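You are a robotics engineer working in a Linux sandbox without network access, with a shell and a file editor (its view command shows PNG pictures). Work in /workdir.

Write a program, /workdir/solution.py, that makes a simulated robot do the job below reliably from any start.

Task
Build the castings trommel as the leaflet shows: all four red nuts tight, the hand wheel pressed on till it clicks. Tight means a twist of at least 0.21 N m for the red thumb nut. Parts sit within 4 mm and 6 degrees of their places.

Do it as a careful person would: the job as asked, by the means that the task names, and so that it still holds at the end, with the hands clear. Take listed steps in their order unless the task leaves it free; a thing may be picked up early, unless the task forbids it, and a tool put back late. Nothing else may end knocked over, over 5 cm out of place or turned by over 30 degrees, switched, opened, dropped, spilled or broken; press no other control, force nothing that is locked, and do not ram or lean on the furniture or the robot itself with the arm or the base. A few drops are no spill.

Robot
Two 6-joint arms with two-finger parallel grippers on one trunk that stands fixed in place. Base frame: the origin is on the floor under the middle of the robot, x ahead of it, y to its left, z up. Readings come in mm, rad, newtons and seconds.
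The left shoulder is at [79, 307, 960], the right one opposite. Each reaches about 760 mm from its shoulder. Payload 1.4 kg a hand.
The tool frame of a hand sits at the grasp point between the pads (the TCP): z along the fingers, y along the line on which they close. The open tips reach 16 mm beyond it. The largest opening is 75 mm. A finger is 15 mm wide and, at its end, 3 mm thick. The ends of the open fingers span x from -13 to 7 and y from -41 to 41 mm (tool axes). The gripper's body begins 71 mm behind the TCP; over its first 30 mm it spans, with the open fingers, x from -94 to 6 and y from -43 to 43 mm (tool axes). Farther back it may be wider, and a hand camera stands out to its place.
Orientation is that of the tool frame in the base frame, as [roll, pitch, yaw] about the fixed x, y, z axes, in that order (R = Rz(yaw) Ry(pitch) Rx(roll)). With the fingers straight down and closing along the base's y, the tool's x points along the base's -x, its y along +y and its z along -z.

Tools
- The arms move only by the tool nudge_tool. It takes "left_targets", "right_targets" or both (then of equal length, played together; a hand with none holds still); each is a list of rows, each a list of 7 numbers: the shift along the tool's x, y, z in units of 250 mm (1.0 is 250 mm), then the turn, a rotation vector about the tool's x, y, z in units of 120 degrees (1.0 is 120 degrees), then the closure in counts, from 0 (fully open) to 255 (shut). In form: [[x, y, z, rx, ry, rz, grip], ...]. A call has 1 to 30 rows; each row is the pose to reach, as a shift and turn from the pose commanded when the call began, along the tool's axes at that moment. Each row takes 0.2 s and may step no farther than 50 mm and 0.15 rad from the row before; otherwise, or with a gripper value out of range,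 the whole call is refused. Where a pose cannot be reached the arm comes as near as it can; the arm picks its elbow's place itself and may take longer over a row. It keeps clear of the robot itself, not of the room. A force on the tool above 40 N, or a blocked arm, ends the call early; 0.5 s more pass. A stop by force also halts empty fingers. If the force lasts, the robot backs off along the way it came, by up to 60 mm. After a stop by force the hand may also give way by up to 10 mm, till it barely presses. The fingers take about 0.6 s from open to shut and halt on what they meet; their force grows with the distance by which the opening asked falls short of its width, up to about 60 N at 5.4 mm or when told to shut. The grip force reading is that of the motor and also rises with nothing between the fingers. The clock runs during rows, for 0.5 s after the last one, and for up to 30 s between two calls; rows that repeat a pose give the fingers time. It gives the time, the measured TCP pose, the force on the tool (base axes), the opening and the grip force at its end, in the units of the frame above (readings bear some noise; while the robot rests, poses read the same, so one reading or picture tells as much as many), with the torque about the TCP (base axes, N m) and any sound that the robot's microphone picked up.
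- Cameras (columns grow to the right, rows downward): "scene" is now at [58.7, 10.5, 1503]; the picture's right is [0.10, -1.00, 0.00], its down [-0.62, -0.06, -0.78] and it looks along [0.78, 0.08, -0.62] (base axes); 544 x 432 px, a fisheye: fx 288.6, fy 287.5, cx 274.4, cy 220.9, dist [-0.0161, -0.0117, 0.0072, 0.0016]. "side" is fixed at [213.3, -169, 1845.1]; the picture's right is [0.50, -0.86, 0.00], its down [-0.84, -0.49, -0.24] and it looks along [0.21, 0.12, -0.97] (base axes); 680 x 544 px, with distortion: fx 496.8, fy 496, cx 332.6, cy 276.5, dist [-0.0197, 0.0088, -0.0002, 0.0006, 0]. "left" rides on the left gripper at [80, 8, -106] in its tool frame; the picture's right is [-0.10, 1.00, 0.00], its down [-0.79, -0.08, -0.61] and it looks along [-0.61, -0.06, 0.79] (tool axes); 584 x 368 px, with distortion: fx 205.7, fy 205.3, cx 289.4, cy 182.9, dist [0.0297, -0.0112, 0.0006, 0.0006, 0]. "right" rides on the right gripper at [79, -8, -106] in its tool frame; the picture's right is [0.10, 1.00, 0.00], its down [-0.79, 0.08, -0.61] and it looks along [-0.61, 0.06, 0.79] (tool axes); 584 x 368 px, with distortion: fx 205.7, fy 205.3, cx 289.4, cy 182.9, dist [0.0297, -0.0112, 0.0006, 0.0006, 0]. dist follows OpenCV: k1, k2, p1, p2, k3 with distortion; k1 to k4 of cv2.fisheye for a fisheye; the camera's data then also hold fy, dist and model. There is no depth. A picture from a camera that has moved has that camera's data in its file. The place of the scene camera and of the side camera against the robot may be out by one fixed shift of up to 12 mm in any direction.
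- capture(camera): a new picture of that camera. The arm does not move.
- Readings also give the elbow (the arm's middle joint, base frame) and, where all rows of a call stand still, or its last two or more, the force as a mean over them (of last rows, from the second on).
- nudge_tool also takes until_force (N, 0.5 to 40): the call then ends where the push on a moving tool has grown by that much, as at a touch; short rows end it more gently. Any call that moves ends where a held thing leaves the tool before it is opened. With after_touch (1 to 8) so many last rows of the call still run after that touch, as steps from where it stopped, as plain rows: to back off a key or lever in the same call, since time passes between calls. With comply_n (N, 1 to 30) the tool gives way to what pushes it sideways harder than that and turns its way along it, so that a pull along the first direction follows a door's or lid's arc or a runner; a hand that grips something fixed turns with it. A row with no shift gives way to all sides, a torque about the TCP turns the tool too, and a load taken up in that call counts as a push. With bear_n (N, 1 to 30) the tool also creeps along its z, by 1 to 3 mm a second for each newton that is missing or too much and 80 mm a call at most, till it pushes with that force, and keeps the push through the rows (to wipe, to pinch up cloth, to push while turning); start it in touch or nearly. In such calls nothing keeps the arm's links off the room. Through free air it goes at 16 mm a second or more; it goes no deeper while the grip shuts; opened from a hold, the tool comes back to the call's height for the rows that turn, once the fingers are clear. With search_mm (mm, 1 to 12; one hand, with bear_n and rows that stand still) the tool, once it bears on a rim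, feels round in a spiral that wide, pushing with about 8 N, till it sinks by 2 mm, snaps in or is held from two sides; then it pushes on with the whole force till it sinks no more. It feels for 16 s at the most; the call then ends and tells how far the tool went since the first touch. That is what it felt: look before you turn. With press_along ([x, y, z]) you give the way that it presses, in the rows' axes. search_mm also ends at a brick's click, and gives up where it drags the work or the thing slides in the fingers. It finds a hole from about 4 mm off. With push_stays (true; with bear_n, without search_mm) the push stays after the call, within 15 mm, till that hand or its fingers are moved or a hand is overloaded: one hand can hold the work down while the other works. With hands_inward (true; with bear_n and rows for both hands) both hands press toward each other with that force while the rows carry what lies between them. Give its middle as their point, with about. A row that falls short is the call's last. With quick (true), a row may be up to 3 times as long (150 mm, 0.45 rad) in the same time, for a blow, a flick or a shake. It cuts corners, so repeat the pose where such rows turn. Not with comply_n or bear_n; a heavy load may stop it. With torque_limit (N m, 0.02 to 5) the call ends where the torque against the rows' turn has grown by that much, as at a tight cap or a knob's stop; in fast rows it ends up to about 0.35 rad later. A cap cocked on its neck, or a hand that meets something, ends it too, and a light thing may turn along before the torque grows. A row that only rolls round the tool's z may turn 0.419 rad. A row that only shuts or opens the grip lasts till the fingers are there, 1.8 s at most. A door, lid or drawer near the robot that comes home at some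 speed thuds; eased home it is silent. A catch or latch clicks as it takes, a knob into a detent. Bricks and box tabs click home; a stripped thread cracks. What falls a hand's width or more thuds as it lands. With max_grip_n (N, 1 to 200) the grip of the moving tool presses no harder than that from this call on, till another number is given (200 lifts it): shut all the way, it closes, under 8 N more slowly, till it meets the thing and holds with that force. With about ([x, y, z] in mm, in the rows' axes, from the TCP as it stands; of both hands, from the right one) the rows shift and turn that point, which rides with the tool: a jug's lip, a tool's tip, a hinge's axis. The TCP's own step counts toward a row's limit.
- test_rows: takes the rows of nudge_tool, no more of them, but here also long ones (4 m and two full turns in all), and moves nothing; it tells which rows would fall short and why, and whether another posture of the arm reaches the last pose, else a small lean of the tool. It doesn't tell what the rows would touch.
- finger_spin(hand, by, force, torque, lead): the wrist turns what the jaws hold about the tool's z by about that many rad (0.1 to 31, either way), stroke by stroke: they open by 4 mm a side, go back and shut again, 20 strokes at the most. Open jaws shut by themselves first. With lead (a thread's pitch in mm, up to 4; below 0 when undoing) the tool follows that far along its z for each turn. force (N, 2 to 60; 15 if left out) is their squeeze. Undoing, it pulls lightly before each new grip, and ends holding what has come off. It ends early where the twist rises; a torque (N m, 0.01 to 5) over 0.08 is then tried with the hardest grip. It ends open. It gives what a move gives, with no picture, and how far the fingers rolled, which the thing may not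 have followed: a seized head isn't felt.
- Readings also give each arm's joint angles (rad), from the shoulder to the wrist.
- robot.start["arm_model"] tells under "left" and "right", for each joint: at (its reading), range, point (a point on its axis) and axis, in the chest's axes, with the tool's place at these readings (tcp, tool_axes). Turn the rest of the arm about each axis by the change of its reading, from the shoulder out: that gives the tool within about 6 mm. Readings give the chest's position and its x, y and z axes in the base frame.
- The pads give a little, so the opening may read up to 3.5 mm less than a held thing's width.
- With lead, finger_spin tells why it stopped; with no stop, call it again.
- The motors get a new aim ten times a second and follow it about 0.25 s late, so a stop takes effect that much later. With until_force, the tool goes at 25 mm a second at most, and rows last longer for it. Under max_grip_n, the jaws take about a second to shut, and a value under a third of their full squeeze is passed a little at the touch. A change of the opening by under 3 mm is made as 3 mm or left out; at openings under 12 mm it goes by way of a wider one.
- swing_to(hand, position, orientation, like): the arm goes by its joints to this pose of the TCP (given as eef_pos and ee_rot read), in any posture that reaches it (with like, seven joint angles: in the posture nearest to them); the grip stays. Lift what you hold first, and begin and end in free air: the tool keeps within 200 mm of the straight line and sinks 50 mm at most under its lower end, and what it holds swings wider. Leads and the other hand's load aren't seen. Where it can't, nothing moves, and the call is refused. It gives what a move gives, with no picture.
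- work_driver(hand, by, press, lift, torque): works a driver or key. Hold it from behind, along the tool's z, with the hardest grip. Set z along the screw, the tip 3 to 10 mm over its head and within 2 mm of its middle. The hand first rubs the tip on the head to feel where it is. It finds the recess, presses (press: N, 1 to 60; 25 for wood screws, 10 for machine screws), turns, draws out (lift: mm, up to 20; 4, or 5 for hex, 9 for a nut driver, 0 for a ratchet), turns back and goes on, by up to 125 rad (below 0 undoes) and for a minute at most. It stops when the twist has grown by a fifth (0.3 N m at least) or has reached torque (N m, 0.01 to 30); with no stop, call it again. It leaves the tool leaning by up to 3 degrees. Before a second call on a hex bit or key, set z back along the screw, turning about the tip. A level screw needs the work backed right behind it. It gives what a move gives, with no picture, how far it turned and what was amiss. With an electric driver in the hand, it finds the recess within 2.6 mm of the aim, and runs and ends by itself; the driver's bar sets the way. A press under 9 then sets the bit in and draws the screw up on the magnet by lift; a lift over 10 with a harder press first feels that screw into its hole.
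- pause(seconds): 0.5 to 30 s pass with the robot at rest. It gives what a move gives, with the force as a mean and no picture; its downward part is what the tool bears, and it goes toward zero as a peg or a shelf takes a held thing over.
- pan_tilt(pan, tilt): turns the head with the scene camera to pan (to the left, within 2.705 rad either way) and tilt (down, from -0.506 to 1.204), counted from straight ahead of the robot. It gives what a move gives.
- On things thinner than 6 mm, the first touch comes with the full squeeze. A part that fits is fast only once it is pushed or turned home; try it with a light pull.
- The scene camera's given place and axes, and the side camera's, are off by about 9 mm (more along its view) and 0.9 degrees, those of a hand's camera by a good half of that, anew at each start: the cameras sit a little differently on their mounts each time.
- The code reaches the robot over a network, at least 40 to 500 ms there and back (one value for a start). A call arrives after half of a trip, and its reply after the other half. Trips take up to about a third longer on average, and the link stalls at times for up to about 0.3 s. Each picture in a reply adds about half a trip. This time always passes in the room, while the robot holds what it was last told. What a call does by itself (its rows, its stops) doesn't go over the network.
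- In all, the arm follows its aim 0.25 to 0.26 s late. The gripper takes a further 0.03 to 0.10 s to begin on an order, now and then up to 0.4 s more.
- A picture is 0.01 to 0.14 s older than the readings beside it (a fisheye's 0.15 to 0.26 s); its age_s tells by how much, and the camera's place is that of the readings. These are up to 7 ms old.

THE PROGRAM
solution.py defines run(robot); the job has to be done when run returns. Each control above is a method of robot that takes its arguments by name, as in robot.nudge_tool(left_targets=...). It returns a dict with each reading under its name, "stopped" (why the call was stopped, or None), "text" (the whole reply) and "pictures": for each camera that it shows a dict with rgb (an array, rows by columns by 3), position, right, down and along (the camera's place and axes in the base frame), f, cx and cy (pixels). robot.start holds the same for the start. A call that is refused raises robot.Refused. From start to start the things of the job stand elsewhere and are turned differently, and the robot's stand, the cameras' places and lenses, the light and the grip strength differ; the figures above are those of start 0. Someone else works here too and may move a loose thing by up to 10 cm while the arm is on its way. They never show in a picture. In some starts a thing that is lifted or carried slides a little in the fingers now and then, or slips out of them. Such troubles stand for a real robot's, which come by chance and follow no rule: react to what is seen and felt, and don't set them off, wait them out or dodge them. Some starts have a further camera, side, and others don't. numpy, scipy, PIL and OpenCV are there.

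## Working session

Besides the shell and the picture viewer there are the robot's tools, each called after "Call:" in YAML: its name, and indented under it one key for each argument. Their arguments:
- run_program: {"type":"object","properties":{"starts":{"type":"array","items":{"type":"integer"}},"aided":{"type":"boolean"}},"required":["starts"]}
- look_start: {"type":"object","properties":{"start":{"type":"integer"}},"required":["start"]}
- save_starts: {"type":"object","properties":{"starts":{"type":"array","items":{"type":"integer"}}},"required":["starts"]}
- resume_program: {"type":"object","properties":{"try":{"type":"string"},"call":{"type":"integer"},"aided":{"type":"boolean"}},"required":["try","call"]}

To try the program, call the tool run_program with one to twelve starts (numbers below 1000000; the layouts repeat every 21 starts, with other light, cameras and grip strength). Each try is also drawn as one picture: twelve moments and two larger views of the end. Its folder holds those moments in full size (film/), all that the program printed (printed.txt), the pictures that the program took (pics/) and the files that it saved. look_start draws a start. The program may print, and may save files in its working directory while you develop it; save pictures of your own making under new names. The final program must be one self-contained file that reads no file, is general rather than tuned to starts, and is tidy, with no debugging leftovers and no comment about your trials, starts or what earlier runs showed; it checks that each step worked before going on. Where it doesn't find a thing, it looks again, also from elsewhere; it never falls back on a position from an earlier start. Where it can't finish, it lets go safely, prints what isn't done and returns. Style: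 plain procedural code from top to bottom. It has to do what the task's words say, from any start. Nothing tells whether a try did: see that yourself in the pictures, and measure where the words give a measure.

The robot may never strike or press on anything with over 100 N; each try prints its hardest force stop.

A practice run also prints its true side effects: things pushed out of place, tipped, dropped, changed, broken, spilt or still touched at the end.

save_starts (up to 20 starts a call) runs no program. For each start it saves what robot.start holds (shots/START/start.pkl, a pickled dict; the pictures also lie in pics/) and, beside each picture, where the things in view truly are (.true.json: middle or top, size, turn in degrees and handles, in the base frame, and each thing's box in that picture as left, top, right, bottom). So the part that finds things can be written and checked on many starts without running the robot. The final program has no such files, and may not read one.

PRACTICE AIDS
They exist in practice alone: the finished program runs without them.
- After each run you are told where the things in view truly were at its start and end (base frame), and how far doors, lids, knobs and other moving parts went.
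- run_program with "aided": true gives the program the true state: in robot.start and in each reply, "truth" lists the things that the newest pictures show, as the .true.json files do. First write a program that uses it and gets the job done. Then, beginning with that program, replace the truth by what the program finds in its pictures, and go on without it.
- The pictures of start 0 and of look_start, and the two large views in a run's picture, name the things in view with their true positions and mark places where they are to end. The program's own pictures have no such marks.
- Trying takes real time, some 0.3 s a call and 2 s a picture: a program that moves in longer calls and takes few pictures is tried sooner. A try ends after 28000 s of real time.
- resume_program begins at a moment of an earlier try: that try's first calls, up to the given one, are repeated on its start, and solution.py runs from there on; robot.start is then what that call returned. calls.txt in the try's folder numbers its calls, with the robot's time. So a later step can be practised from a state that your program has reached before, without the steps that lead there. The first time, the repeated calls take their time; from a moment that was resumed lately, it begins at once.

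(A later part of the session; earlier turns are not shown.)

```bash
cd /workdir && cat src/h_plan.py src/i_look.py
```

```text
# ---------------------------------------------------------------- choosing grasps

DOWN, ACROSS = ry(PI), rz(PI / 2) @ ry(PI)
TILTS = np.arange(-30, 61, 10)


def spins(count):
    return rz(np.arange(count) * 2 * PI / count)


def pinches(frames, width, depth, tilts=TILTS, flips=(0, PI), gap=7.0, cost=0.0, most=16.0, aside=0.0):
    """Grasps that close along each frame's y and come along its z, tilted about y, with the tips at most depth beyond it."""
    return [dict(G=F @ rz(flip) @ ry(-a) @ at(aside, 0, reach - 16), width=width, gap=min(gap, (75 - width) / 2),
                 cost=cost + 0.5 * (a - 0.25) ** 2)
            for F in frames for flip in flips for a in np.multiply(tilts, DEG)
            for reach in [np.clip((depth - 7.5 * abs(np.sin(a)) - aside * np.sin(a)) / max(np.cos(a), 0.1), 2, most)]]


def pan_grasps(half):
    return (pinches([at(0, y, 27) @ ACROSS for y in (-8, 0, 8)], 2 * half, 9, flips=[0])
            + pinches([at(half - 0.9, y, 27) @ ACROSS for y in (-8, 0, 8)], 1.8, 11, cost=0.3)
            + pinches([at(x, 54.1, 27) @ DOWN for x in (-5, 0, 5)], 1.8, 11, cost=0.3))


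NUT_GRASPS = pinches([at(0, 0, 11.5) @ ACROSS], 27.6, 7, np.arange(-10, 56, 5), flips=[0], gap=6)
RING_GRASPS = pinches([at(51, 0, 90) @ ry(-PI / 2) @ rz(PI / 2)], 10, 3.5, np.arange(-20, 21, 10), gap=9)
GRASPS = dict(
    stand=pinches([at(0, 0, 10) @ ACROSS], 30, 4, flips=[0])
    + pinches([at(0, 42, 34) @ ACROSS], 30, 13, cost=3)
    + pinches([at(x, 42, 42) @ DOWN for x in (-8, 8)], 22, 14, np.arange(-40, 71, 10), cost=3.5, most=12),
    nut=NUT_GRASPS + pinches(at(0, 0, 11) @ spins(24)[:4] @ DOWN, 29, 9.5, np.arange(45, 136, 15), flips=[0], cost=3, most=7),
    roller=pinches([at(-15) @ ry(PI / 2) @ rz(PI / 2)], 18, 6.3, flips=[0], gap=6),
    post=pinches([at(0, 0, 82) @ DOWN], 18, 20, np.arange(-20, 91, 10), flips=[0], most=12, aside=3),
    black_pan=pan_grasps(30), orange_pan=pan_grasps(30), white_pan=pan_grasps(20.5),
    brush=pinches([at(x, 9, 13) @ DOWN for x in (-3, 0, 3)], 22, 6.5)
    + pinches([at(x, y, 8) @ ACROSS for x in (-42.3, 42.3) for y in (-10, -13)], 63.4, 5.5, cost=1.5),
    drum=RING_GRASPS + pinches([at(0, 0, 188) @ DOWN], 24, 6, flips=[0], gap=9),
    hopper=pinches([at(-8, 0, 112) @ DOWN], 56, 30, np.arange(-90, 91, 15), most=12, gap=9)
    + pinches([at(0, 0, 91) @ rz(a) @ at(24) @ DOWN for a in (PI / 2, -PI / 2)], 60, 30, np.arange(-135, 136, 15), most=12, cost=1.5)
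    + pinches([at(-4, 0, z) @ rz(a) @ DOWN for a in (0, PI / 2) for z in (20, 45)], 18, 30, np.arange(-150, 151, 15), most=8, cost=2)
    + pinches(at(-4, 0, 12) @ spins(4) @ DOWN, 18, 30, np.arange(115, 136, 4), flips=[0], most=5, cost=4),
    wheel=pinches([at(0, 0, 20) @ DOWN], 54.4, 12, np.arange(-30, 56, 5), flips=[0], gap=8, most=12))


ALIKE = dict(stand=spins(2), nut=spins(6), roller=np.r_[spins(36), spins(36) @ rx(PI)], post=spins(24), drum=spins(36), wheel=spins(24),
             black_pan=spins(2), orange_pan=spins(2), white_pan=spins(2), brush=spins(1), hopper=spins(1))


def way_back(tools, length=45.0):
    """The way by which open fingers leave a grasp: up and back, square to the line on which they close."""
    way, closing = Z - tools[..., :3, 2], tools[..., :3, 1]
    return length * unit(way - (way * closing).sum(-1, keepdims=True) * closing)


def strain(hand, tools):
    """A cost for each tool pose that grows near the joints' limits, and is endless beyond them."""
    room = joint_room(joints_for(hand, tools))
    return np.where(room > 0.04, 40 * np.maximum(0.3 - room, 0) ** 2, np.inf)


def tool_costs(hand, tools, openings, lift, things, limit=400):
    """A cost for each tool pose from its reach and its room, there, on the way back and when lifted."""
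    shape, tools = tools.shape[:-2], tools.reshape(-1, 4, 4)
    openings, back = np.broadcast_to(openings, shape).ravel(), way_back(tools)
    stations = np.array([shifted(tools, by + 0 * back) for by in (0, 0.3 * back, back, 0.5 * lift, lift)])
    costs = strain(hand, stations[::2]).max(0)
    costs[np.argsort(costs)[limit:]] = np.inf
    for k, station in enumerate(stations):
        alive = np.flatnonzero(costs < np.inf)
        if len(alive):
            gap = clearance(hand, joints_for(hand, station[alive]), openings[alive], things[:len(things) - (k > 2)], alone=True)
            costs[alive] += np.where(gap > 0.3, 0.06 * np.maximum((5, 6, 12, 6, 8)[k] - gap, 0) ** 2 / (1 + k), np.inf)
    return costs.reshape(shape)


def opening_for(grasp, slant):
    return min(grasp['width'] + 2 * grasp['gap'] + 20 * abs(slant), 75)


def pick_costs(hand, thing, T, grasps, slant=0.0):
    """Costs and tool poses for taking the thing at T: rows for its like turns, columns for the grasps."""
    tools = T @ ALIKE[thing['kind']][:, None] @ np.array([g['G'] for g in grasps]) @ at(z=9) @ rx(slant) @ at(z=-9)
    openings = [opening_for(g, slant) for g in grasps]
    costs = tool_costs(hand, tools, openings, 35 * Z, obstacles(thing) + [dict(shape=thing['shape'], T=T)])
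    return costs + [g['cost'] for g in grasps] + 12 * abs(slant), tools


def place_costs(hand, thing, goals, lift, grasps):
    """Costs for setting the thing down from goal + lift: rows for the goals, which look alike, columns for the grasps."""
    tools = goals[:, None] @ np.array([g['G'] for g in grasps])
    overhang = norm((tools[..., :3, 3] - apply(goals, thing['shape']['centre'])[:, None])[..., :2])
    return tool_costs(hand, tools, [g['width'] + 4 for g in grasps], lift, obstacles(thing) + [ROOM]) + np.where(overhang > 85, np.inf, 0)


def best_picks(hand, thing, slants):
    """For each grasp the cost and the tool pose of its best way to take the thing where it is."""
    options = [pick_costs(hand, thing, thing['T'], GRASPS[thing['kind']], slant) for slant in slants]
    costs, tools = (np.concatenate(part) for part in zip(*options))
    return costs.min(0), tools[costs.argmin(0), np.arange(costs.shape[1])]


def loose_parts():
    return [thing for thing in known() if thing['kind'] in GRASPS and not thing['on']]


def under_bed(points, margin):
    """Which points lie where the bed is or is going to pass."""
    beds = np.array([the('bed')['T'], *WORLD['sweep']])
    return np.any([(np.abs(apply(T, points)[..., :2]) < np.add((152, 92), margin)).all(-1) for T in inv(beds)], 0)


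def free_spots(thing, count):
    """Poses in which the thing could stand free on level ground, upright or lying as it does now. The roomiest come first."""
    skin, front = skin_of(thing), table_front()
    rests = [np.eye(4)] if thing['T'][2, 2] > 0.9 else [np.eye(4), nearest_rest(thing)]
    rests = np.array([at(*-apply(R, thing['shape']['centre'])[:2], -apply(R, thing['shape']['points'])[:, 2].min()) @ R for R in rests])
    x, y, yaw = RANDOM.uniform((front + 20, -500, -PI), (600, 600, PI), (count, 3)).T
    spots = at(x, y, ground_under(np.c_[x, y, 0 * x + TABLE])) @ rz(yaw) @ rests[np.arange(count) % len(rests)]
    points = apply(spots, skin[::3])
    level = np.ptp(ground_under(points + 5 * unit(points - points.mean(1, keepdims=True))), axis=1) == 0
    level &= (points[..., 0].min(1) > front + 10) & ~under_bed(points, 15).any(1)
    spots, points = spots[level], points[level]
    points[..., 2] = np.maximum(points[..., 2], ground_under(points) + 9)
    parts = [other for other in obstacles(thing)[:-1] if other['kind'] not in LANDMARKS + ('table',)]
    order = np.argsort(-gaps(points, 0.0, parts, 25.0).min(1), kind='stable')
    return spots[order][gaps(points[order], 0.0, obstacles(thing)).min(1) > 8]


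def nearest_rest(thing):
    """The way of lying that is nearest to how the thing lies or is held now."""
    if not thing['hand']:
        return pose(thing['T'])
    rests = (np.array(OTHER_RESTS[thing['kind']])[:, None] @ ALIKE[thing['kind']]).reshape(-1, 4, 4)
    return rests[(rests[:, 2, :3] @ thing['T'][2, :3]).argmax()]


def stopover(thing, picks, places):
    """The best (cost, hand, grasp number, spot) for setting the thing down where a hand can take it on to its place."""
    kind, spots = thing['kind'], free_spots(thing, 1500)[:300]
    grasps, turns = GRASPS[kind], ALIKE[kind][::max(len(ALIKE[kind]) // 12, 1)]
    legs = [[(hand, k, costs[k]) for hand, costs in zip(WORLD['hands'], leg) for k in [np.argsort(costs)[:min(14, (costs < np.inf).sum())]]
             if len(k)] for leg in (picks, places)]
    if not (legs[0] and legs[1] and len(spots)):
        return np.inf, None, None, None
    rough = sum(np.min([(strain(hand, spots[:, None, None] @ turns[:, None] @ np.array([grasps[i]['G'] for i in k])) + costs).min((1, 2))
                        for hand, k, costs in leg], 0) for leg in legs)
    best = (np.inf, None, None, None)
    for n in np.argsort(rough)[:25]:
        if rough[n] < best[0] - 0.5:
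            first, second = (min(((pick_costs(hand, thing, spots[n], [grasps[i] for i in k])[0].min(0) + costs, hand, k)
                                  for hand, k, costs in leg), key=lambda option: option[0].min()) for leg in legs)
            option = (first[0].min() + second[0].min(), first[1], first[2][first[0].argmin()], spots[n])
            best = min(best, option, key=lambda option: option[0])
    return best


def handiest_spot(hand, thing, G, width):
    """A free spot within easy reach where the hand can set the thing down that it holds in this grasp."""
    spots = free_spots(thing, 6000)
    costs = place_costs(hand, thing, at(z=1) @ spots, 31 * Z, [dict(G=G, width=width + 8)])[:, 0] + 2 * (spots[:, 2, 2] < 0.9)
    costs += np.abs(norm(spots[:, :2, 3] - hand['shoulder'][:2]) - 390) / 150 + np.linspace(0, 1.4, len(spots)) ** 2
    if costs.min(initial=np.inf) == np.inf:
        raise RuntimeError('there is no free spot for the ' + thing['kind'])
    return spots[costs.argmin()]


def plan_transfer(thing, places):
    """Which hand takes the thing and how, and where it first sets it down if no grasp serves at both ends. None if it cannot be taken."""
    grasps, hands = GRASPS[thing['kind']], WORLD['hands']
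    for slants in ([0], [0, 0.2, -0.2, 0.4, -0.4]):
        picks, tools = (np.array(part) for part in zip(*[best_picks(hand, thing, slants) for hand in hands]))
        h, k = np.unravel_index((picks + np.minimum(places, 30)).argmin(), picks.shape)
        best = (picks[h, k] + places[h, k], hands[h], k, None)
        if best[0] < 4:
            break
    if picks.min() == np.inf:
        return None
    if best[0] > 6:
        cost, *rest = stopover(thing, picks, places)
        best = min(best, (cost + 4, *rest), key=lambda option: option[0])
    cost, hand, k, spot = best
    note('plan ' + thing['kind'], hand=hand['name'], cost=cost, k=k, spot=spot is not None)
    tool, like = inv(thing['T']) @ tools[int(hand is hands[1]), k], ALIKE[thing['kind']] @ grasps[k]['G']
    G = like[(like[:, :3, :3] * tool[:3, :3]).sum((1, 2)).argmax()]
    return dict(grasps[k], hand=hand, tool=tool, G=G, opening=opening_for(grasps[k], angle(G[:3, 1], tool[:3, 1])),
                spot=spot if cost < np.inf else handiest_spot(hand, thing, G, grasps[k]['width']))


def blocker_of(thing):
    """The loose part that keeps both hands from the thing."""
    for other in sorted(loose_parts(), key=lambda other: norm(centre_of(other) - centre_of(thing)))[1:7]:
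        other['found'] = False
        freed = any(best_picks(hand, thing, [0])[0].min() < np.inf for hand in WORLD['hands'])
        other['found'] = True
        if freed:
            return other
    thing['found'] = False
    raise RuntimeError('no hand can take the ' + thing['kind'])


# ---------------------------------------------------------------- looking

KIT = ['drum', 'orange_pan', 'black_pan', 'wheel', 'brush'] + ['roller'] * 4 + ['nut'] * 4 + ['post'] * 2 + ['white_pan', 'hopper', 'stand', 'stand']
NUDGED = spread(2, 2, 1, 2, 2, 3)


def snapshot(camera):
    return dict(make_view(call('capture', camera=camera['name'])['pictures'][camera['name']]), camera=camera, T=camera['T'])


def look(camera, target=None):
    """Takes a picture and learns how the camera sits from the fingers and the landmarks, or the one by the target. Returns the view."""
    view, hand = snapshot(camera), camera['hand']
    if hand and not hand['holds'] and hand['width'] > 30 and hand['looks'] < 7:
        measure(view, hand['parts'][:2], 0.5, rough=3)
        hand['looks'] += 1
    marks = [thing for thing in things_of(*LANDMARKS) if in_picture(view, pixels(view, apply(thing['T'], skin_of(thing)))).mean() > 0.15
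             and thing['found'] and not (hand and norm(centre_of(thing) - camera['T'][:3, 3]) > 560)]
    if marks and min(np.trace(doubt(thing, camera)[:3, :3]) for thing in marks) > 4 ** 2:
        measure(view, marks, 0.25, rough=8)
    if target and ground_under(centre_of(target)) > TABLE + BOARD:
        marks = things_of('bed')
    for thing in marks[::-1]:
        measure(view, [thing], 0.3, rough=1.5 if thing['kind'] == 'bed' else 3)
    return view


def look_from_above(hand, bearing, reach, tilt=0.0, roll=0.0):
    q = plain_joints(hand, at(*hand['shoulder']) @ rz(bearing) @ at(reach, 0, 45) @ ry(PI - tilt) @ rz(roll))
    travel(hand, np.clip(q, LOWEST + 0.05, HIGHEST - 0.05), 75.0)
    keep_view(look(hand['camera']))


def survey(hand):
    """Looks at the bed and at the hand's own side of the table from several places."""
    side, to_bed = hand['side'], the('bed')['T'][:3, 3] - hand['shoulder']
    park(other_hand(hand))
    for place in ((np.arctan2(to_bed[1], to_bed[0]), 350), (0, 450, 0.26, 0.5 * side), (0.55 * side, 380, 0.1, -0.4 * side), (0.15 * side, 250)):
        look_from_above(hand, *place)


def fresh_clues():
    for view in WORLD['views']:
        view['T'] = the('bed')['T'] @ view['from_bed'] if view['camera']['hand'] else view['camera']['T']
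    return [clues(view) for view in WORLD['views']]


def find_in_holder(thing):
    """Looks for a roller in the cradles, or a post on the pegs."""
    holders = dict(roller=[the('left_board')['T'] @ at(*p, 29) @ ry(PI / 2) for p in CRADLES],
                   post=[the('right_board')['T'] @ at(*p, BOARD) for p in POST_PEGS])
    for T in holders.get(thing['kind'], []):
        if all(norm(other['T'][:3, 3] - T[:3, 3]) > 15 for other in known()):
            T, C, fit = examine(thing['shape'], T, spread(2, 2, 1, 2, 2, 2), WORLD['views'])
            if fit > 0.28:
                suppose(thing, T, C + spread(1, 1, 1, 1, 1, 1), the('bed'))
                return True
    return False


def wake_up(robot):
    """Starts with nothing known, lifts the arms out of the way and turns the head to the table."""
    WORLD.update(robot=robot, P=np.zeros((0, 0)), blocks=[], things=[], hands=[], views=[], sweep=[], clicks=0)
    add_hands(robot.start)
    for kind in ['table', 'leaflet', *LANDMARKS] + KIT:
        add_thing(kind)
    for hand in WORLD['hands']:
        follow(hand, spaced(hand, [hand['q'], np.r_[hand['q'][0], PARKED[1:]], PARKED * [hand['side'], 1, 1, 1, 1, 1]], 40))
    call('pan_tilt', pan=0.1, tilt=1.05)
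    call('pause', seconds=0.5)
    WORLD['head'] = add_camera('scene', make_view(call('capture', camera='scene')['pictures']['scene'])['T'], spread(7, 7, 10, 0.6, 0.6, 0.6))


def head_view():
    """Takes the arms out of the way and begins the kept views anew with one from the head."""
    for hand in WORLD['hands']:
        park(hand)
    WORLD['views'] = []
    keep_view(snapshot(WORLD['head']))
    return WORLD['views'][0]


def find_landmarks():
    """Finds the table, the bed, the boards and the leaflet from the head, and makes sure of them with the hands' cameras."""
    view, bed = head_view(), the('bed')
    for thing in WORLD['things']:
        thing['found'] = False
    find_table(view)
    measure(view, things_of('table'), 0.05, rough=8)
    seen = [clues(view)]
    if not (find(bed, seen, (table_front() + 250, 50, 0), (200, 400, PI), 0.1) or find(bed, seen, (500, 50, 0), (300, 600, PI), 0.06)):
        raise RuntimeError('the bed was not found')
    find_boards(seen)
    find(the('leaflet'), seen, (table_front() + 420, bed['T'][1, 3], 0), (120, 300, 0.3), 0.07)
    for thing in WORLD['things']:
        thing['found'] |= bool(thing['on'])
        if thing['found'] and thing['kind'] in LANDMARKS:
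            measure(view, [thing], 0.25, rough=2)
    for least in (0.33, 0.28, 0.2):
        for hand in WORLD['hands'][::-1]:
            survey(hand)
        all_clues = fresh_clues()
        tell_ends_apart()
        for board in things_of(*BOARDS):
            note('board', fit=100 * fit_at(board, board['T']))
            board['found'] = board['found'] and fit_at(board, board['T']) > least
        if all(board['found'] for board in things_of(*BOARDS)):
            return all_clues
        find_boards(fresh_clues())
    raise RuntimeError('the two boards were not found')


def search(thing, all_clues, reaches, least=0.16):
    """Searches ever farther round the place where the thing was last seen, or round its board. Tells whether it was found."""
    board = the('left_board' if thing['kind'] in ('drum', 'hopper', 'stand', 'roller') else 'right_board')
    if not thing['T'][:3, 3].any():
        thing['T'] = thing['local'] = at(40) @ board['T']
        reaches = reaches[-1:]
    return find_in_holder(thing) or any(find(thing, all_clues, centre_of(thing) * [1, 1, 0], (reach, reach, PI), least) for reach in reaches)


def take_stock():
    """Finds the bed and all the parts."""
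    all_clues = find_landmarks()
    for thing in things_of(*dict.fromkeys(KIT)):
        if not thing['found']:
            search(thing, all_clues, (55, 280))


def find_again(thing):
    """Searches new pictures for a thing that is not where it was: from above its last place, then from all round."""
    thing['found'], last = False, centre_of(thing)
    near, far = sorted(WORLD['hands'], key=lambda hand: norm(last - hand['shoulder']))
    x, y, _ = last - near['shoulder']
    measure(head_view(), things_of('bed'), 0.25, rough=2)
    for roll in RANDOM.uniform((-0.8, 0.2), (-0.2, 0.8)):
        look_from_above(near, np.arctan2(y, x), np.clip(np.hypot(x, y) - 70, 230, 450), np.hypot(x, y) / 2500, roll)
    for hand, reaches, least in ((None, [115], 0.18), (near, [115, 300], 0.16), (far, [115, 300, 600], 0.12)):
        if hand:
            survey(hand)
        if search(thing, fresh_clues(), reaches, least):
            return
    raise RuntimeError('the ' + thing['kind'] + ' was not found')


def onlooker(hand, point, axis, unlike):
    """Takes a free hand to where its camera sees this point, from another side of the axis than unlike. Tells whether there is such a place."""
    other, count = other_hand(hand), 2500
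    bearing, tilt, roll, u, v, distance = RANDOM.uniform((-PI, 0, -PI, -0.7, -0.65, 150), (PI, 1.5, PI, 0.7, -0.2, 330), (count, 6)).T
    tools = rz(bearing) @ ry(PI - tilt) @ rz(roll)
    sights = ((tools @ hand['camera']['local'])[:, :3, :3] @ unit(np.c_[u, v, np.ones(count)])[..., None])[..., 0]
    eyes = point - distance[:, None] * sights
    q = joints_for(hand, shifted(tools, eyes - (tools @ hand['camera']['local'])[:, :3, 3]))
    alike = unit(np.cross(sights, axis)) @ unit(np.cross(point - unlike['T'][:3, 3], axis))
    costs = distance / 100 + 1.5 * alike ** 2 + 3 * (sights @ axis + 0.45 * axis[2]) ** 2 + np.where(joint_room(q) > 0.1, 0, np.inf)
    balls, things = balls_of(other, other['q'][None], other['width'])[0], known() + [ROOM]
    screens = [thing for thing in obstacles() if norm(centre_of(thing) - point) > 10]
    for k in np.argsort(costs)[:min(150, np.isfinite(costs).sum())]:
        line = eyes[k] + np.arange(0, distance[k] - 25, 5)[:, None] * sights[k]
        if (gaps(line, 0.0, screens).min() > 6 and (norm(line[:, None] - balls) - RADII).min() > 6
                and clearance(hand, q[k][None], 50.0, things)[0] > 28):
            travel(hand, q[k], 50.0)
            return True
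    return False


def sight(hand, thing, loose=NUDGED):
    """Measures a thing that is not held with the hand's camera. Tells whether it is there."""
    thing['found'] = True
    there = measure(look(hand['camera'], thing), [thing], 0.33, loose)['good']
    thing['found'] = there or bool(thing['on']) or thing['kind'] in LANDMARKS
    return there


def inspect(thing):
    """Takes a close look at a thing from a new side. Tells whether it is there."""
    for hand in sorted(WORLD['hands'], key=lambda hand: norm(hand['T'][:3, 3] - centre_of(thing))):
        thing['found'] = True
        park(other_hand(hand))
        if onlooker(hand, centre_of(thing), Z, hand['camera']) and sight(hand, thing, 2 * NUDGED):
            return True
    thing['found'] = bool(thing['on'])
    return False


def mind_tall_things():
    """Checks from the head that the tall loose things, which an arm could knock over, still stand where they did."""
    tall = [thing for thing in things_of('drum', 'hopper') if not thing['on']]
    view = tall and snapshot(WORLD['head'])
    balls = np.concatenate([balls_of(hand, hand['q'][None], hand['width']) for hand in WORLD['hands']])
    for thing in tall:
        centre = centre_of(thing)
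        hidden = (norm(np.cross(balls - centre, unit(view['T'][:3, 3] - centre))) - RADII).min() < 25
        score = match(view, [thing], known(), centre, doubt(thing, WORLD['head']) + NUDGED, 1, 200)['score']
        note('tall', kind=thing['kind'], hidden=hidden, score=score)
        if not thing['found'] or (score < 0.28 and not hidden and thing['T'][2, 2] > 0.9):
            find_again(thing)


def mind_landmarks():
    """Checks from the head that the bed and the boards lie where they did, and takes stock anew if not."""
    view = head_view()
    if not all(thing['found'] and measure(view, [thing], 0.25, rough=3)['good'] for thing in things_of(*LANDMARKS)):
        take_stock()
```

```bash
cd /workdir && cat src/e_know.py src/b_parts.py src/d_arm.py
```

```text
# ---------------------------------------------------------------- what is known: one Kalman filter over arms, cameras and things

WORLD = {}
SLACK = spread(0.7, 0.7, 0.7, 0.2, 0.2, 0.2)
ARM_ERRORS = block_diag(spread(8, 8, 6, 0.7, 0.7, 0.7), np.diag((np.array([0.6, 0.6, 0.6, 2.5, 1.8, 1.8, 0.3, 0.3, 0.7, 0.6]) * DEG) ** 2),
                        spread(1, 1, 1, 0.2, 0.2, 0.2), SLACK)
BOARDS = ('left_board', 'right_board')
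LANDMARKS = ('bed', *BOARDS)


def enrol(block, C):
    block['slot'] = len(WORLD['P']) + np.arange(len(C))
    WORLD['P'] = block_diag(WORLD['P'], C)
    WORLD['blocks'].append(block)
    return block


def things_of(*kinds):
    return [thing for kind in kinds for thing in WORLD['things'] if thing['kind'] == kind]


def the(kind):
    return things_of(kind)[0]


def centre_of(thing):
    return apply(thing['T'], thing['shape']['centre'])


def joint_errors(q):
    """How the joints' true angles differ from their readings: six offsets, and four sags under the arm's weight."""
    _, lean, elbow, bend, tip, _ = np.moveaxis(q, -1, 0)
    hand, forearm = np.sin(lean + elbow + bend) * np.cos(tip), np.sin(lean + elbow - ELBOW_BEND)
    M = np.zeros(np.shape(q) + (10,)) + np.eye(6, 10)
    M[..., 1, 6], M[..., 2, 7] = 0.85 * np.sin(lean) + 0.5 * forearm + 0.2 * hand, forearm + 0.4 * hand
    M[..., 3, 8], M[..., 4, 9] = hand, np.cos(lean + elbow + bend) * np.sin(tip)
    return M


def frame_errors(hand):
    e = hand['errors']
    return twist(e[:6], hand['shoulder']), twist(e[16:22] + e[22:], np.zeros(3))


def true_pose(hand, q):
    base, tool = frame_errors(hand)
    return base @ plain_pose(hand, q + joint_errors(q) @ hand['errors'][6:16]) @ tool


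def joints_for(hand, T):
    """The joint readings at which the tool truly has this pose."""
    base, tool = frame_errors(hand)
    q = plain_joints(hand, inv(base) @ T @ inv(tool))
    return q - joint_errors(q - hand['errors'][6:12]) @ hand['errors'][6:16]


def refresh():
    for block in WORLD['blocks']:
        if 'errors' in block:
            block['T'] = true_pose(block, block['q'])
            block['parts'] = [dict(shape=shape, T=block['T'] @ at(0, side * block['width'] / 2), on=block, mask=True, rim=-33)
                              for side, shape in zip((1, -1, 1, -1, 0), FINGERS + FINGER_ROOTS + [PALM])]
        else:
            block['T'] = block['on']['T'] @ block['local'] if block['on'] else block['local']


def sway(block, centre):
    """How a block's pose, as a twist about the centre, depends on all the errors."""
    H, p, axes = np.zeros((6, len(WORLD['P']))), block['T'][:3, 3], np.kron(np.eye(2), block['T'][:3, :3])
    if 'errors' in block:
        joints = jacobian(block, block['q']) @ joint_errors(block['q'])
        H[:, block['slot']] = recentre(p, centre) @ np.c_[recentre(block['shoulder'], p), joints, axes, axes]
        return H
    if 'slot' in block:
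        H[:, block['slot']] = recentre(centre_of(block), centre) @ axes
    return H + sway(block['on'], centre) if block['on'] else H


def doubt(thing, other):
    H = sway(thing, centre_of(thing)) - sway(other, centre_of(thing))
    return H @ WORLD['P'] @ H.T


def learn(H, info, pull, floor=np.zeros((6, 6))):
    """Takes in a measure of H times the errors, given as its information matrix and that times the measure."""
    PH = WORLD['P'] @ H.T
    gain = PH @ inv(np.eye(len(H)) + info @ (H @ PH + floor))
    P = WORLD['P'] - gain @ info @ PH.T
    WORLD['P'] = (P + P.T) / 2
    for block in WORLD['blocks']:
        change = gain[block['slot']] @ pull
        if 'errors' in block:
            block['errors'] = block['errors'] + change
        else:
            block['local'] = block['local'] @ twist(change, block['shape']['centre'])
    refresh()


def restate(block, H, C):
    """From now on the block's errors are H times the errors so far, and more of covariance C."""
    P, slot = WORLD['P'], block['slot']
    rows = H @ P
    P[slot], P[:, slot] = rows, rows.T
    P[np.ix_(slot, slot)] = rows @ H.T + C


def suppose(thing, T, C, beside, on=None, kept=np.eye(6)):
    """Takes the thing to be at T, within C (in the base's axes) of its place beside a block, and to ride on a hand or the bed."""
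    centre = apply(T, thing['shape']['centre'])
    H, back = sway(beside, centre) - (sway(on, centre) if on else 0), np.kron(np.eye(2), T[:3, :3].T)
    restate(thing, back @ kept @ H, back @ C @ back.T)
    thing.update(local=inv(on['T']) @ T if on else T, on=on, hand=on if on and 'errors' in on else None, found=True)
    refresh()


def loosen(thing, C):
    suppose(thing, thing['T'], C, thing, thing['on'])


def note_readings(reply):
    for hand in WORLD['hands']:
        name, s = hand['name'], -hand['side']
        j = reply[name + '_joint angles']
        q = np.array([s * j[0], j[1], j[3], j[4], s * (j[5] - PI / 2), s * j[6]])
        read, T = pose(Rotation.from_euler('xyz', reply[name + '_ee_rot']).as_matrix(), reply[name + '_eef_pos']), plain_pose(hand, q)
        J = jacobian(hand, q)
        q = q + J.T @ np.linalg.solve(J @ J.T + np.diag([400, 400, 400, 1.5, 1.5, 1.5]) ** 2, twist_of(read @ inv(T), T[:3, 3]))
        kept = np.r_[np.ones(22), np.full(6, np.exp(-0.02 - norm(q - hand['q']) / 0.7))]
        H = np.zeros((28, len(WORLD['P'])))
        H[:, hand['slot']] = np.diag(kept)
        restate(hand, H, ARM_ERRORS * (1 - kept ** 2))
        hand.update(q=q, errors=hand['errors'] * kept, width=reply[name + '_width'], torque=np.array(reply[name + '_ft_torque']))
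    refresh()


def add_camera(name, local, C, hand=None):
    return enrol(dict(name=name, local=local, T=local, on=hand, hand=hand, shape=dict(centre=np.zeros(3))), C)


def add_hands(start):
    for name, side, mount in (('left', 1, (-0.4966, -0.5472, 1.601)), ('right', -1, (-0.534, -0.484, 1.4153))):
        hand = enrol(dict(name=name, side=side, shoulder=np.array([60, 300 * side, 960.0]), q=np.zeros(6), errors=np.zeros(28),
                          opening=75.0, holds=None, looks=0), ARM_ERRORS)
        hand['camera'] = add_camera(name, pose(rotv(mount), (79.5, 7.8 * side, -106.4)), spread(4, 4, 4.5, 0.35, 0.35, 0.35), hand)
        WORLD['hands'].append(hand)
    note_readings(start)
    for hand in WORLD['hands']:
        hand['aim'] = plain_pose(hand, hand['q'])


def add_thing(kind):
    thing = enrol(dict(kind=kind, shape=SHAPES[kind], local=np.eye(4), T=np.eye(4), on=None, hand=None, found=False), np.eye(6))
    WORLD['things'].append(thing)
    return thing


def known():
    return [thing for thing in WORLD['things'] if thing['found']]


def scene_of(camera):
    return known() + [part for hand in WORLD['hands'] for part in hand['parts'] if camera['hand']]


def measure(view, group, least=0.4, loose=np.zeros((6, 6)), rough=1.0):
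    """Matches a rigid group of things to the view and, if they fit well enough, learns from it. Returns the fit."""
    camera, centre = view['camera'], centre_of(group[0])
    view['T'] = camera['T']
    H = sway(group[0], centre) - sway(camera, centre)
    sight, size = centre - camera['T'][:3, 3], group[0]['shape']['radius']
    blur = rough * (0.15 + 0.2 * norm(sight) / view['focal'][0])
    floor = block_diag(np.eye(3) + np.outer(sight, sight) * (0.6 / size) ** 2, np.eye(3) / size ** 2) * blur ** 2
    fit = match(view, group, scene_of(camera), centre, 1.5 * H @ WORLD['P'] @ H.T + floor + loose, most=max(400 // len(group), 120))
    fit['good'] = fit['score'] > least
    if fit['good']:
        if loose.any():
            loosen(group[0], loose)
        learn(H, fit['info'], fit['pull'], floor)
        view['T'] = camera['T']
    return fit


# ---------------------------------------------------------------- the parts

PAINTS = dict(grey=(-0.1, 0.01, 0), steel=(-0.3, -0.05, 0.05), white=(0.1, 0.02, 0.02), black=(-1.3, 0.05, 0.02),
              wood=(0.07, 0.14, 0.22), beech=(-0.14, 0.29, 0.4), yellow=(-0.25, 0.18, 0.85), orange=(-0.25, 0.52, 0.47),
              brass=(-0.3, 0.25, 0.6), red=(-0.35, 0.65, 0.14), green=(-0.55, -0.32, 0.15), blue=(-0.5, -0.43, -0.46))
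TABLE, BOARD = 740.0, 9.0
STUDS, RODS, SOCKET = [(-85, 0), (85, 0)], [(-45, 76.2), (45, 76.2)], (-128.8, 0)
CRADLES = [(x, y) for x in (114, 52) for y in (12.4, 78.4)]
POST_PEGS = [(-119, -1.5), (-69, -1.5)]
PEGS = [(x, y, 3.2, 21) for x in (-119, -59) for y in (-73, -138)] + [(x, y, 3.4, 34) for x, y in POST_PEGS] + [(31, 42, 5, 19)]


def rounded(a, b, r):
    return [(sx * (a - r + r * np.cos(t)), sy * (b - r + r * np.sin(t)))
            for sx, sy in ((1, 1), (-1, 1), (-1, -1), (1, -1)) for t in (np.arange(4) * PI / 6)[::sx * sy]]


def lobed(r, n):
    return [(r * np.cos(a + b), r * np.sin(a + b)) for a in (np.arange(n) + 0.5) * 2 * PI / n for b in (-0.75 / n, 0.75 / n)]


def forks(paint, T, z0, floor, top):
    """The two slotted cheeks that bear a roller."""
    pieces = []
    for x0, x1 in ((10.6, 15), (-15, -10.6)):
        pieces.append((paint, box(x0, x1, -11, 11, z0, floor, T)))
        pieces += [(paint, prism([(4 * s, floor), (11 * s, floor), (11 * s, top), (6.5 * s, top), (4 * s, top - 4)], x0, x1,
                                 T @ rz(PI / 2) @ rx(PI / 2))) for s in (1, -1)]
    return pieces


def socket(paint, T):
    return paint, box(-14.5, 14.5, -14.5, 14.5, -0.2, 24.1, T), box(-10.1, 10.1, -10.1, 10.1, -0.2, 24.15, T)


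def bed_pieces():
    pieces = [('green', box(-152, 152, -91.7, 91.7, 3.6, 13.8)), socket('green', at(*SOCKET, 14))]
    pieces += [('black', box(-1, 1, -1, 1, 0, 3.6, at(x, y))) for x in (130, -130) for y in (70, -70)]
    pieces += [('green', box(x - 1.2, x + 1.2, -59.6, 59.6, 13.8, 19)) for x in (-102.4, -67.8, 0, 67.8, 102.4, 150)]
    pieces += [('green', box(x0, x1, y - 1.2, y + 1.2, 13.8, 19)) for y in (58.4, -58.4) for x0, x1 in ((-66.6, 66.6), (103.6, 148.8))]
    return pieces + [('steel', rod(3.3, 13.8, 42.4, at(*p))) for p in STUDS] + [('steel', rod(3.8, 13.8, 140, at(*p))) for p in RODS]


def pan_pieces(paint, half):
    return [(paint, prism(rounded(half, 55, 5), 0, 32), prism(rounded(half - 1.8, 53.2, 3.2), 2, 32.05))]


def drum_pieces():
    return ([('blue', rod(56, z, z + 10), rod(43, z - 0.05, z + 10.05)) for z in (0, 85, 170)]
            + [('blue', rod(12, 170, 192)), ('steel', rod(6, 192, 204)), ('grey', rod(46, 10, 170), rod(45, 9.95, 170.05))])


def hopper_pieces():
    side = rx(PI / 2)
    return [('grey', prism([(-13, 0), (5, 0), (5, 77), (-13, 81.6)], -9, 9, side)),
            ('grey', prism([(-30, 86), (30, 70.5), (30, 94), (8, 130), (-30, 130)], -28, 28, side),
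             prism([(-28.2, 87.3), (30.05, 72.3), (30.05, 94.02), (8.03, 130.05), (-28.2, 130.05)], -26.2, 26.2, side))]


def finger_pieces(side, sections):
    cuts = [[(x0, side * y0, z), (x1, side * y0, z), (x1, side * y1, z), (x0, side * y1, z)] for z, x0, x1, y0, y1 in sections]
    return [('black', loft(a, b)) for a, b in zip(cuts, cuts[1:])]


SHAPES = dict(
    table=make_shape([('grey', box(0, 3000, -1500, 1500, -0.5, 0))], 8),
    leaflet=make_shape([('white', box(0, 1, -210, 210, 0, 303, ry(23 * DEG)))], 8),
    left_board=make_shape([('wood', box(-142, 142, -170, 170, 0, BOARD)), socket('wood', at(-61.5, -79, 5))]
                          + [piece for p in CRADLES for piece in forks('wood', at(*p), BOARD, 26, 36)], 4),
    right_board=make_shape([('wood', box(-142, 142, -170, 170, 0, BOARD))]
                           + [('wood', rod(r, BOARD, top, at(x, y))) for x, y, r, top in PEGS], 4),
    bed=make_shape(bed_pieces(), 3),
    stand=make_shape([('grey', box(-15, 15, -58, 58, 0, 12), rod(5.2, -0.05, 12.05))]
                     + forks('grey', at(0, 42), 12, 41.4, 53) + forks('grey', at(0, -42), 12, 41.4, 53), 2),
    roller=make_shape([('yellow', rod(14.9, -7.5, 7.5)), ('yellow', rod(18, 7.5, 9)), ('yellow', rod(18, -9, -7.5)),
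                       ('steel', rod(3.3, -16, 16))], 2),
    nut=make_shape([('brass', rod(9, 0, 6.2)), ('red', prism(lobed(15, 6), 6.2, 14.6)),
                    ('red', prism(lobed(15, 6), 14.6, 16, top=lobed(13.8, 6)), rod(4.3, 14, 16.05))], 2),
    post=make_shape([('white', rod(9, 0, 94), rod(4.45, -0.05, 94.05))]),
    black_pan=make_shape(pan_pieces('black', 30)),
    orange_pan=make_shape(pan_pieces('orange', 30)),
    white_pan=make_shape(pan_pieces('white', 20.5)),
    brush=make_shape([piece for s in (1, -1) for piece in (
        ('beech', box(0, 78 * s, -2, 20, 0, 16), rod(5.2, -0.05, 16.05, at(45 * s, 9))),
        ('black', box(10.6 * s, 74 * s, -19.3, -2, 0.3, 11.3)))]),
    drum=make_shape(drum_pieces(), 4),
    hopper=make_shape(hopper_pieces()),
    wheel=make_shape([('black', rod(12, 0, 14.4)), ('black', rod(27.2, 14.4, 23.2)),
                      ('black', prism(circle(27.2, 28), 23.2, 25.2, top=circle(25.4, 28)))]))

FINGER = [(13.7, -4.5, 7.4, -0.6, 2.3), (-10.4, -26, 7.9, 0.1, 6), (-22.9, -35.3, 8.1, 0.6, 10.2), (-35.4, -46.1, 8.3, 1.1, 15.6)]
FINGERS = [make_shape(finger_pieces(side, FINGER), 1.5) for side in (1, -1)]
FINGER_ROOTS = [make_shape(finger_pieces(side, [(-33, -48, 9, 0, 16), (-56, -80, 9, 0, 29)]), 500) for side in (1, -1)]
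PALM = make_shape([('black', box(-94, 8, -66, 66, -101, -55))], 500)

ON_SIDE = [rx(PI / 2), rx(-PI / 2), ry(PI / 2), ry(-PI / 2)]
OTHER_RESTS = dict(stand=[ry(PI / 2)], roller=[rx(PI / 2), rx(25 * DEG)], nut=[ry(PI / 2), ry(50 * DEG), rx(PI)],
                   post=[rx(PI / 2)], brush=[rx(-PI / 2)], drum=[rx(PI / 2)], wheel=[rx(PI), rx(43 * DEG)],
                   hopper=[rx(76 * DEG), rx(-76 * DEG), ry(70 * DEG), ry(-79 * DEG), rx(PI)] + ON_SIDE,
                   black_pan=[ry(PI / 2)], orange_pan=[ry(PI / 2)], white_pan=[ry(PI / 2)])
PERIODS = dict(stand=PI, roller=PI, nut=PI / 3, black_pan=PI, orange_pan=PI, white_pan=PI)


# ---------------------------------------------------------------- the arms' kinematics

LOWEST = np.array([-2.58, -1.536, 0.035, -1.536, -1.536, -2.059])
HIGHEST = np.array([2.58, 2.059, 3.054, 1.536, 1.536, 2.059])
UPPER_ARM, FOREARM, ELBOW_BEND, WRIST = 264.0, np.hypot(60, 245), np.arctan2(60, 245), 74.0
TCP = np.array([44.1, 0, 166.3])


def links(hand, q):
    """The frames of the six joints and of the tool, as the robot reckons them."""
    q = np.moveaxis(np.asarray(q, float), -1, 0)
    frames = [at(*hand['shoulder']) @ rz(q[0])]
    for step in (at(20) @ ry(q[1]), at(z=UPPER_ARM) @ ry(q[2]), at(-60, 0, 245) @ ry(q[3]), at(z=WRIST) @ rx(q[4]), rz(q[5]),
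                 at(*TCP)):
        frames.append(frames[-1] @ step)
    return frames


def plain_pose(hand, q):
    return links(hand, q)[-1]


def plain_joints(hand, T):
    """The joint angles for a tool pose. Beyond the arm's reach the elbow's angle comes out below its range."""
    x, y, z = np.moveaxis(apply(T, -TCP) - hand['shoulder'], -1, 0)
    swing = np.arctan2(y, x)
    M = rz(-swing) @ T
    pitch = (np.arctan2(M[..., 0, 2], M[..., 2, 2]) + 1) % (2 * PI) - 1
    out, up = np.hypot(x, y) - 20 - WRIST * np.sin(pitch), z - WRIST * np.cos(pitch)
    c = (out ** 2 + up ** 2 - UPPER_ARM ** 2 - FOREARM ** 2) / (2 * UPPER_ARM * FOREARM)
    bend = np.arccos(np.clip(c, -1, 1))
    lean = np.arctan2(out, up) - np.arctan2(FOREARM * np.sin(bend), UPPER_ARM + FOREARM * np.cos(bend))
    elbow = np.where(c > 1, 1 - c, bend + ELBOW_BEND)
    return np.stack([swing, lean, elbow, pitch - lean - elbow, -np.arcsin(np.clip(M[..., 1, 2], -1, 1)),
                     np.arctan2(M[..., 1, 0], M[..., 1, 1])], -1)


def jacobian(hand, q):
    frames = links(hand, q)
    axes = np.array([T[:3, k] for T, k in zip(frames, (2, 1, 1, 1, 0, 2))])
    return np.c_[np.cross(axes, frames[-1][:3, 3] - [T[:3, 3] for T in frames[:6]]), axes].T
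```

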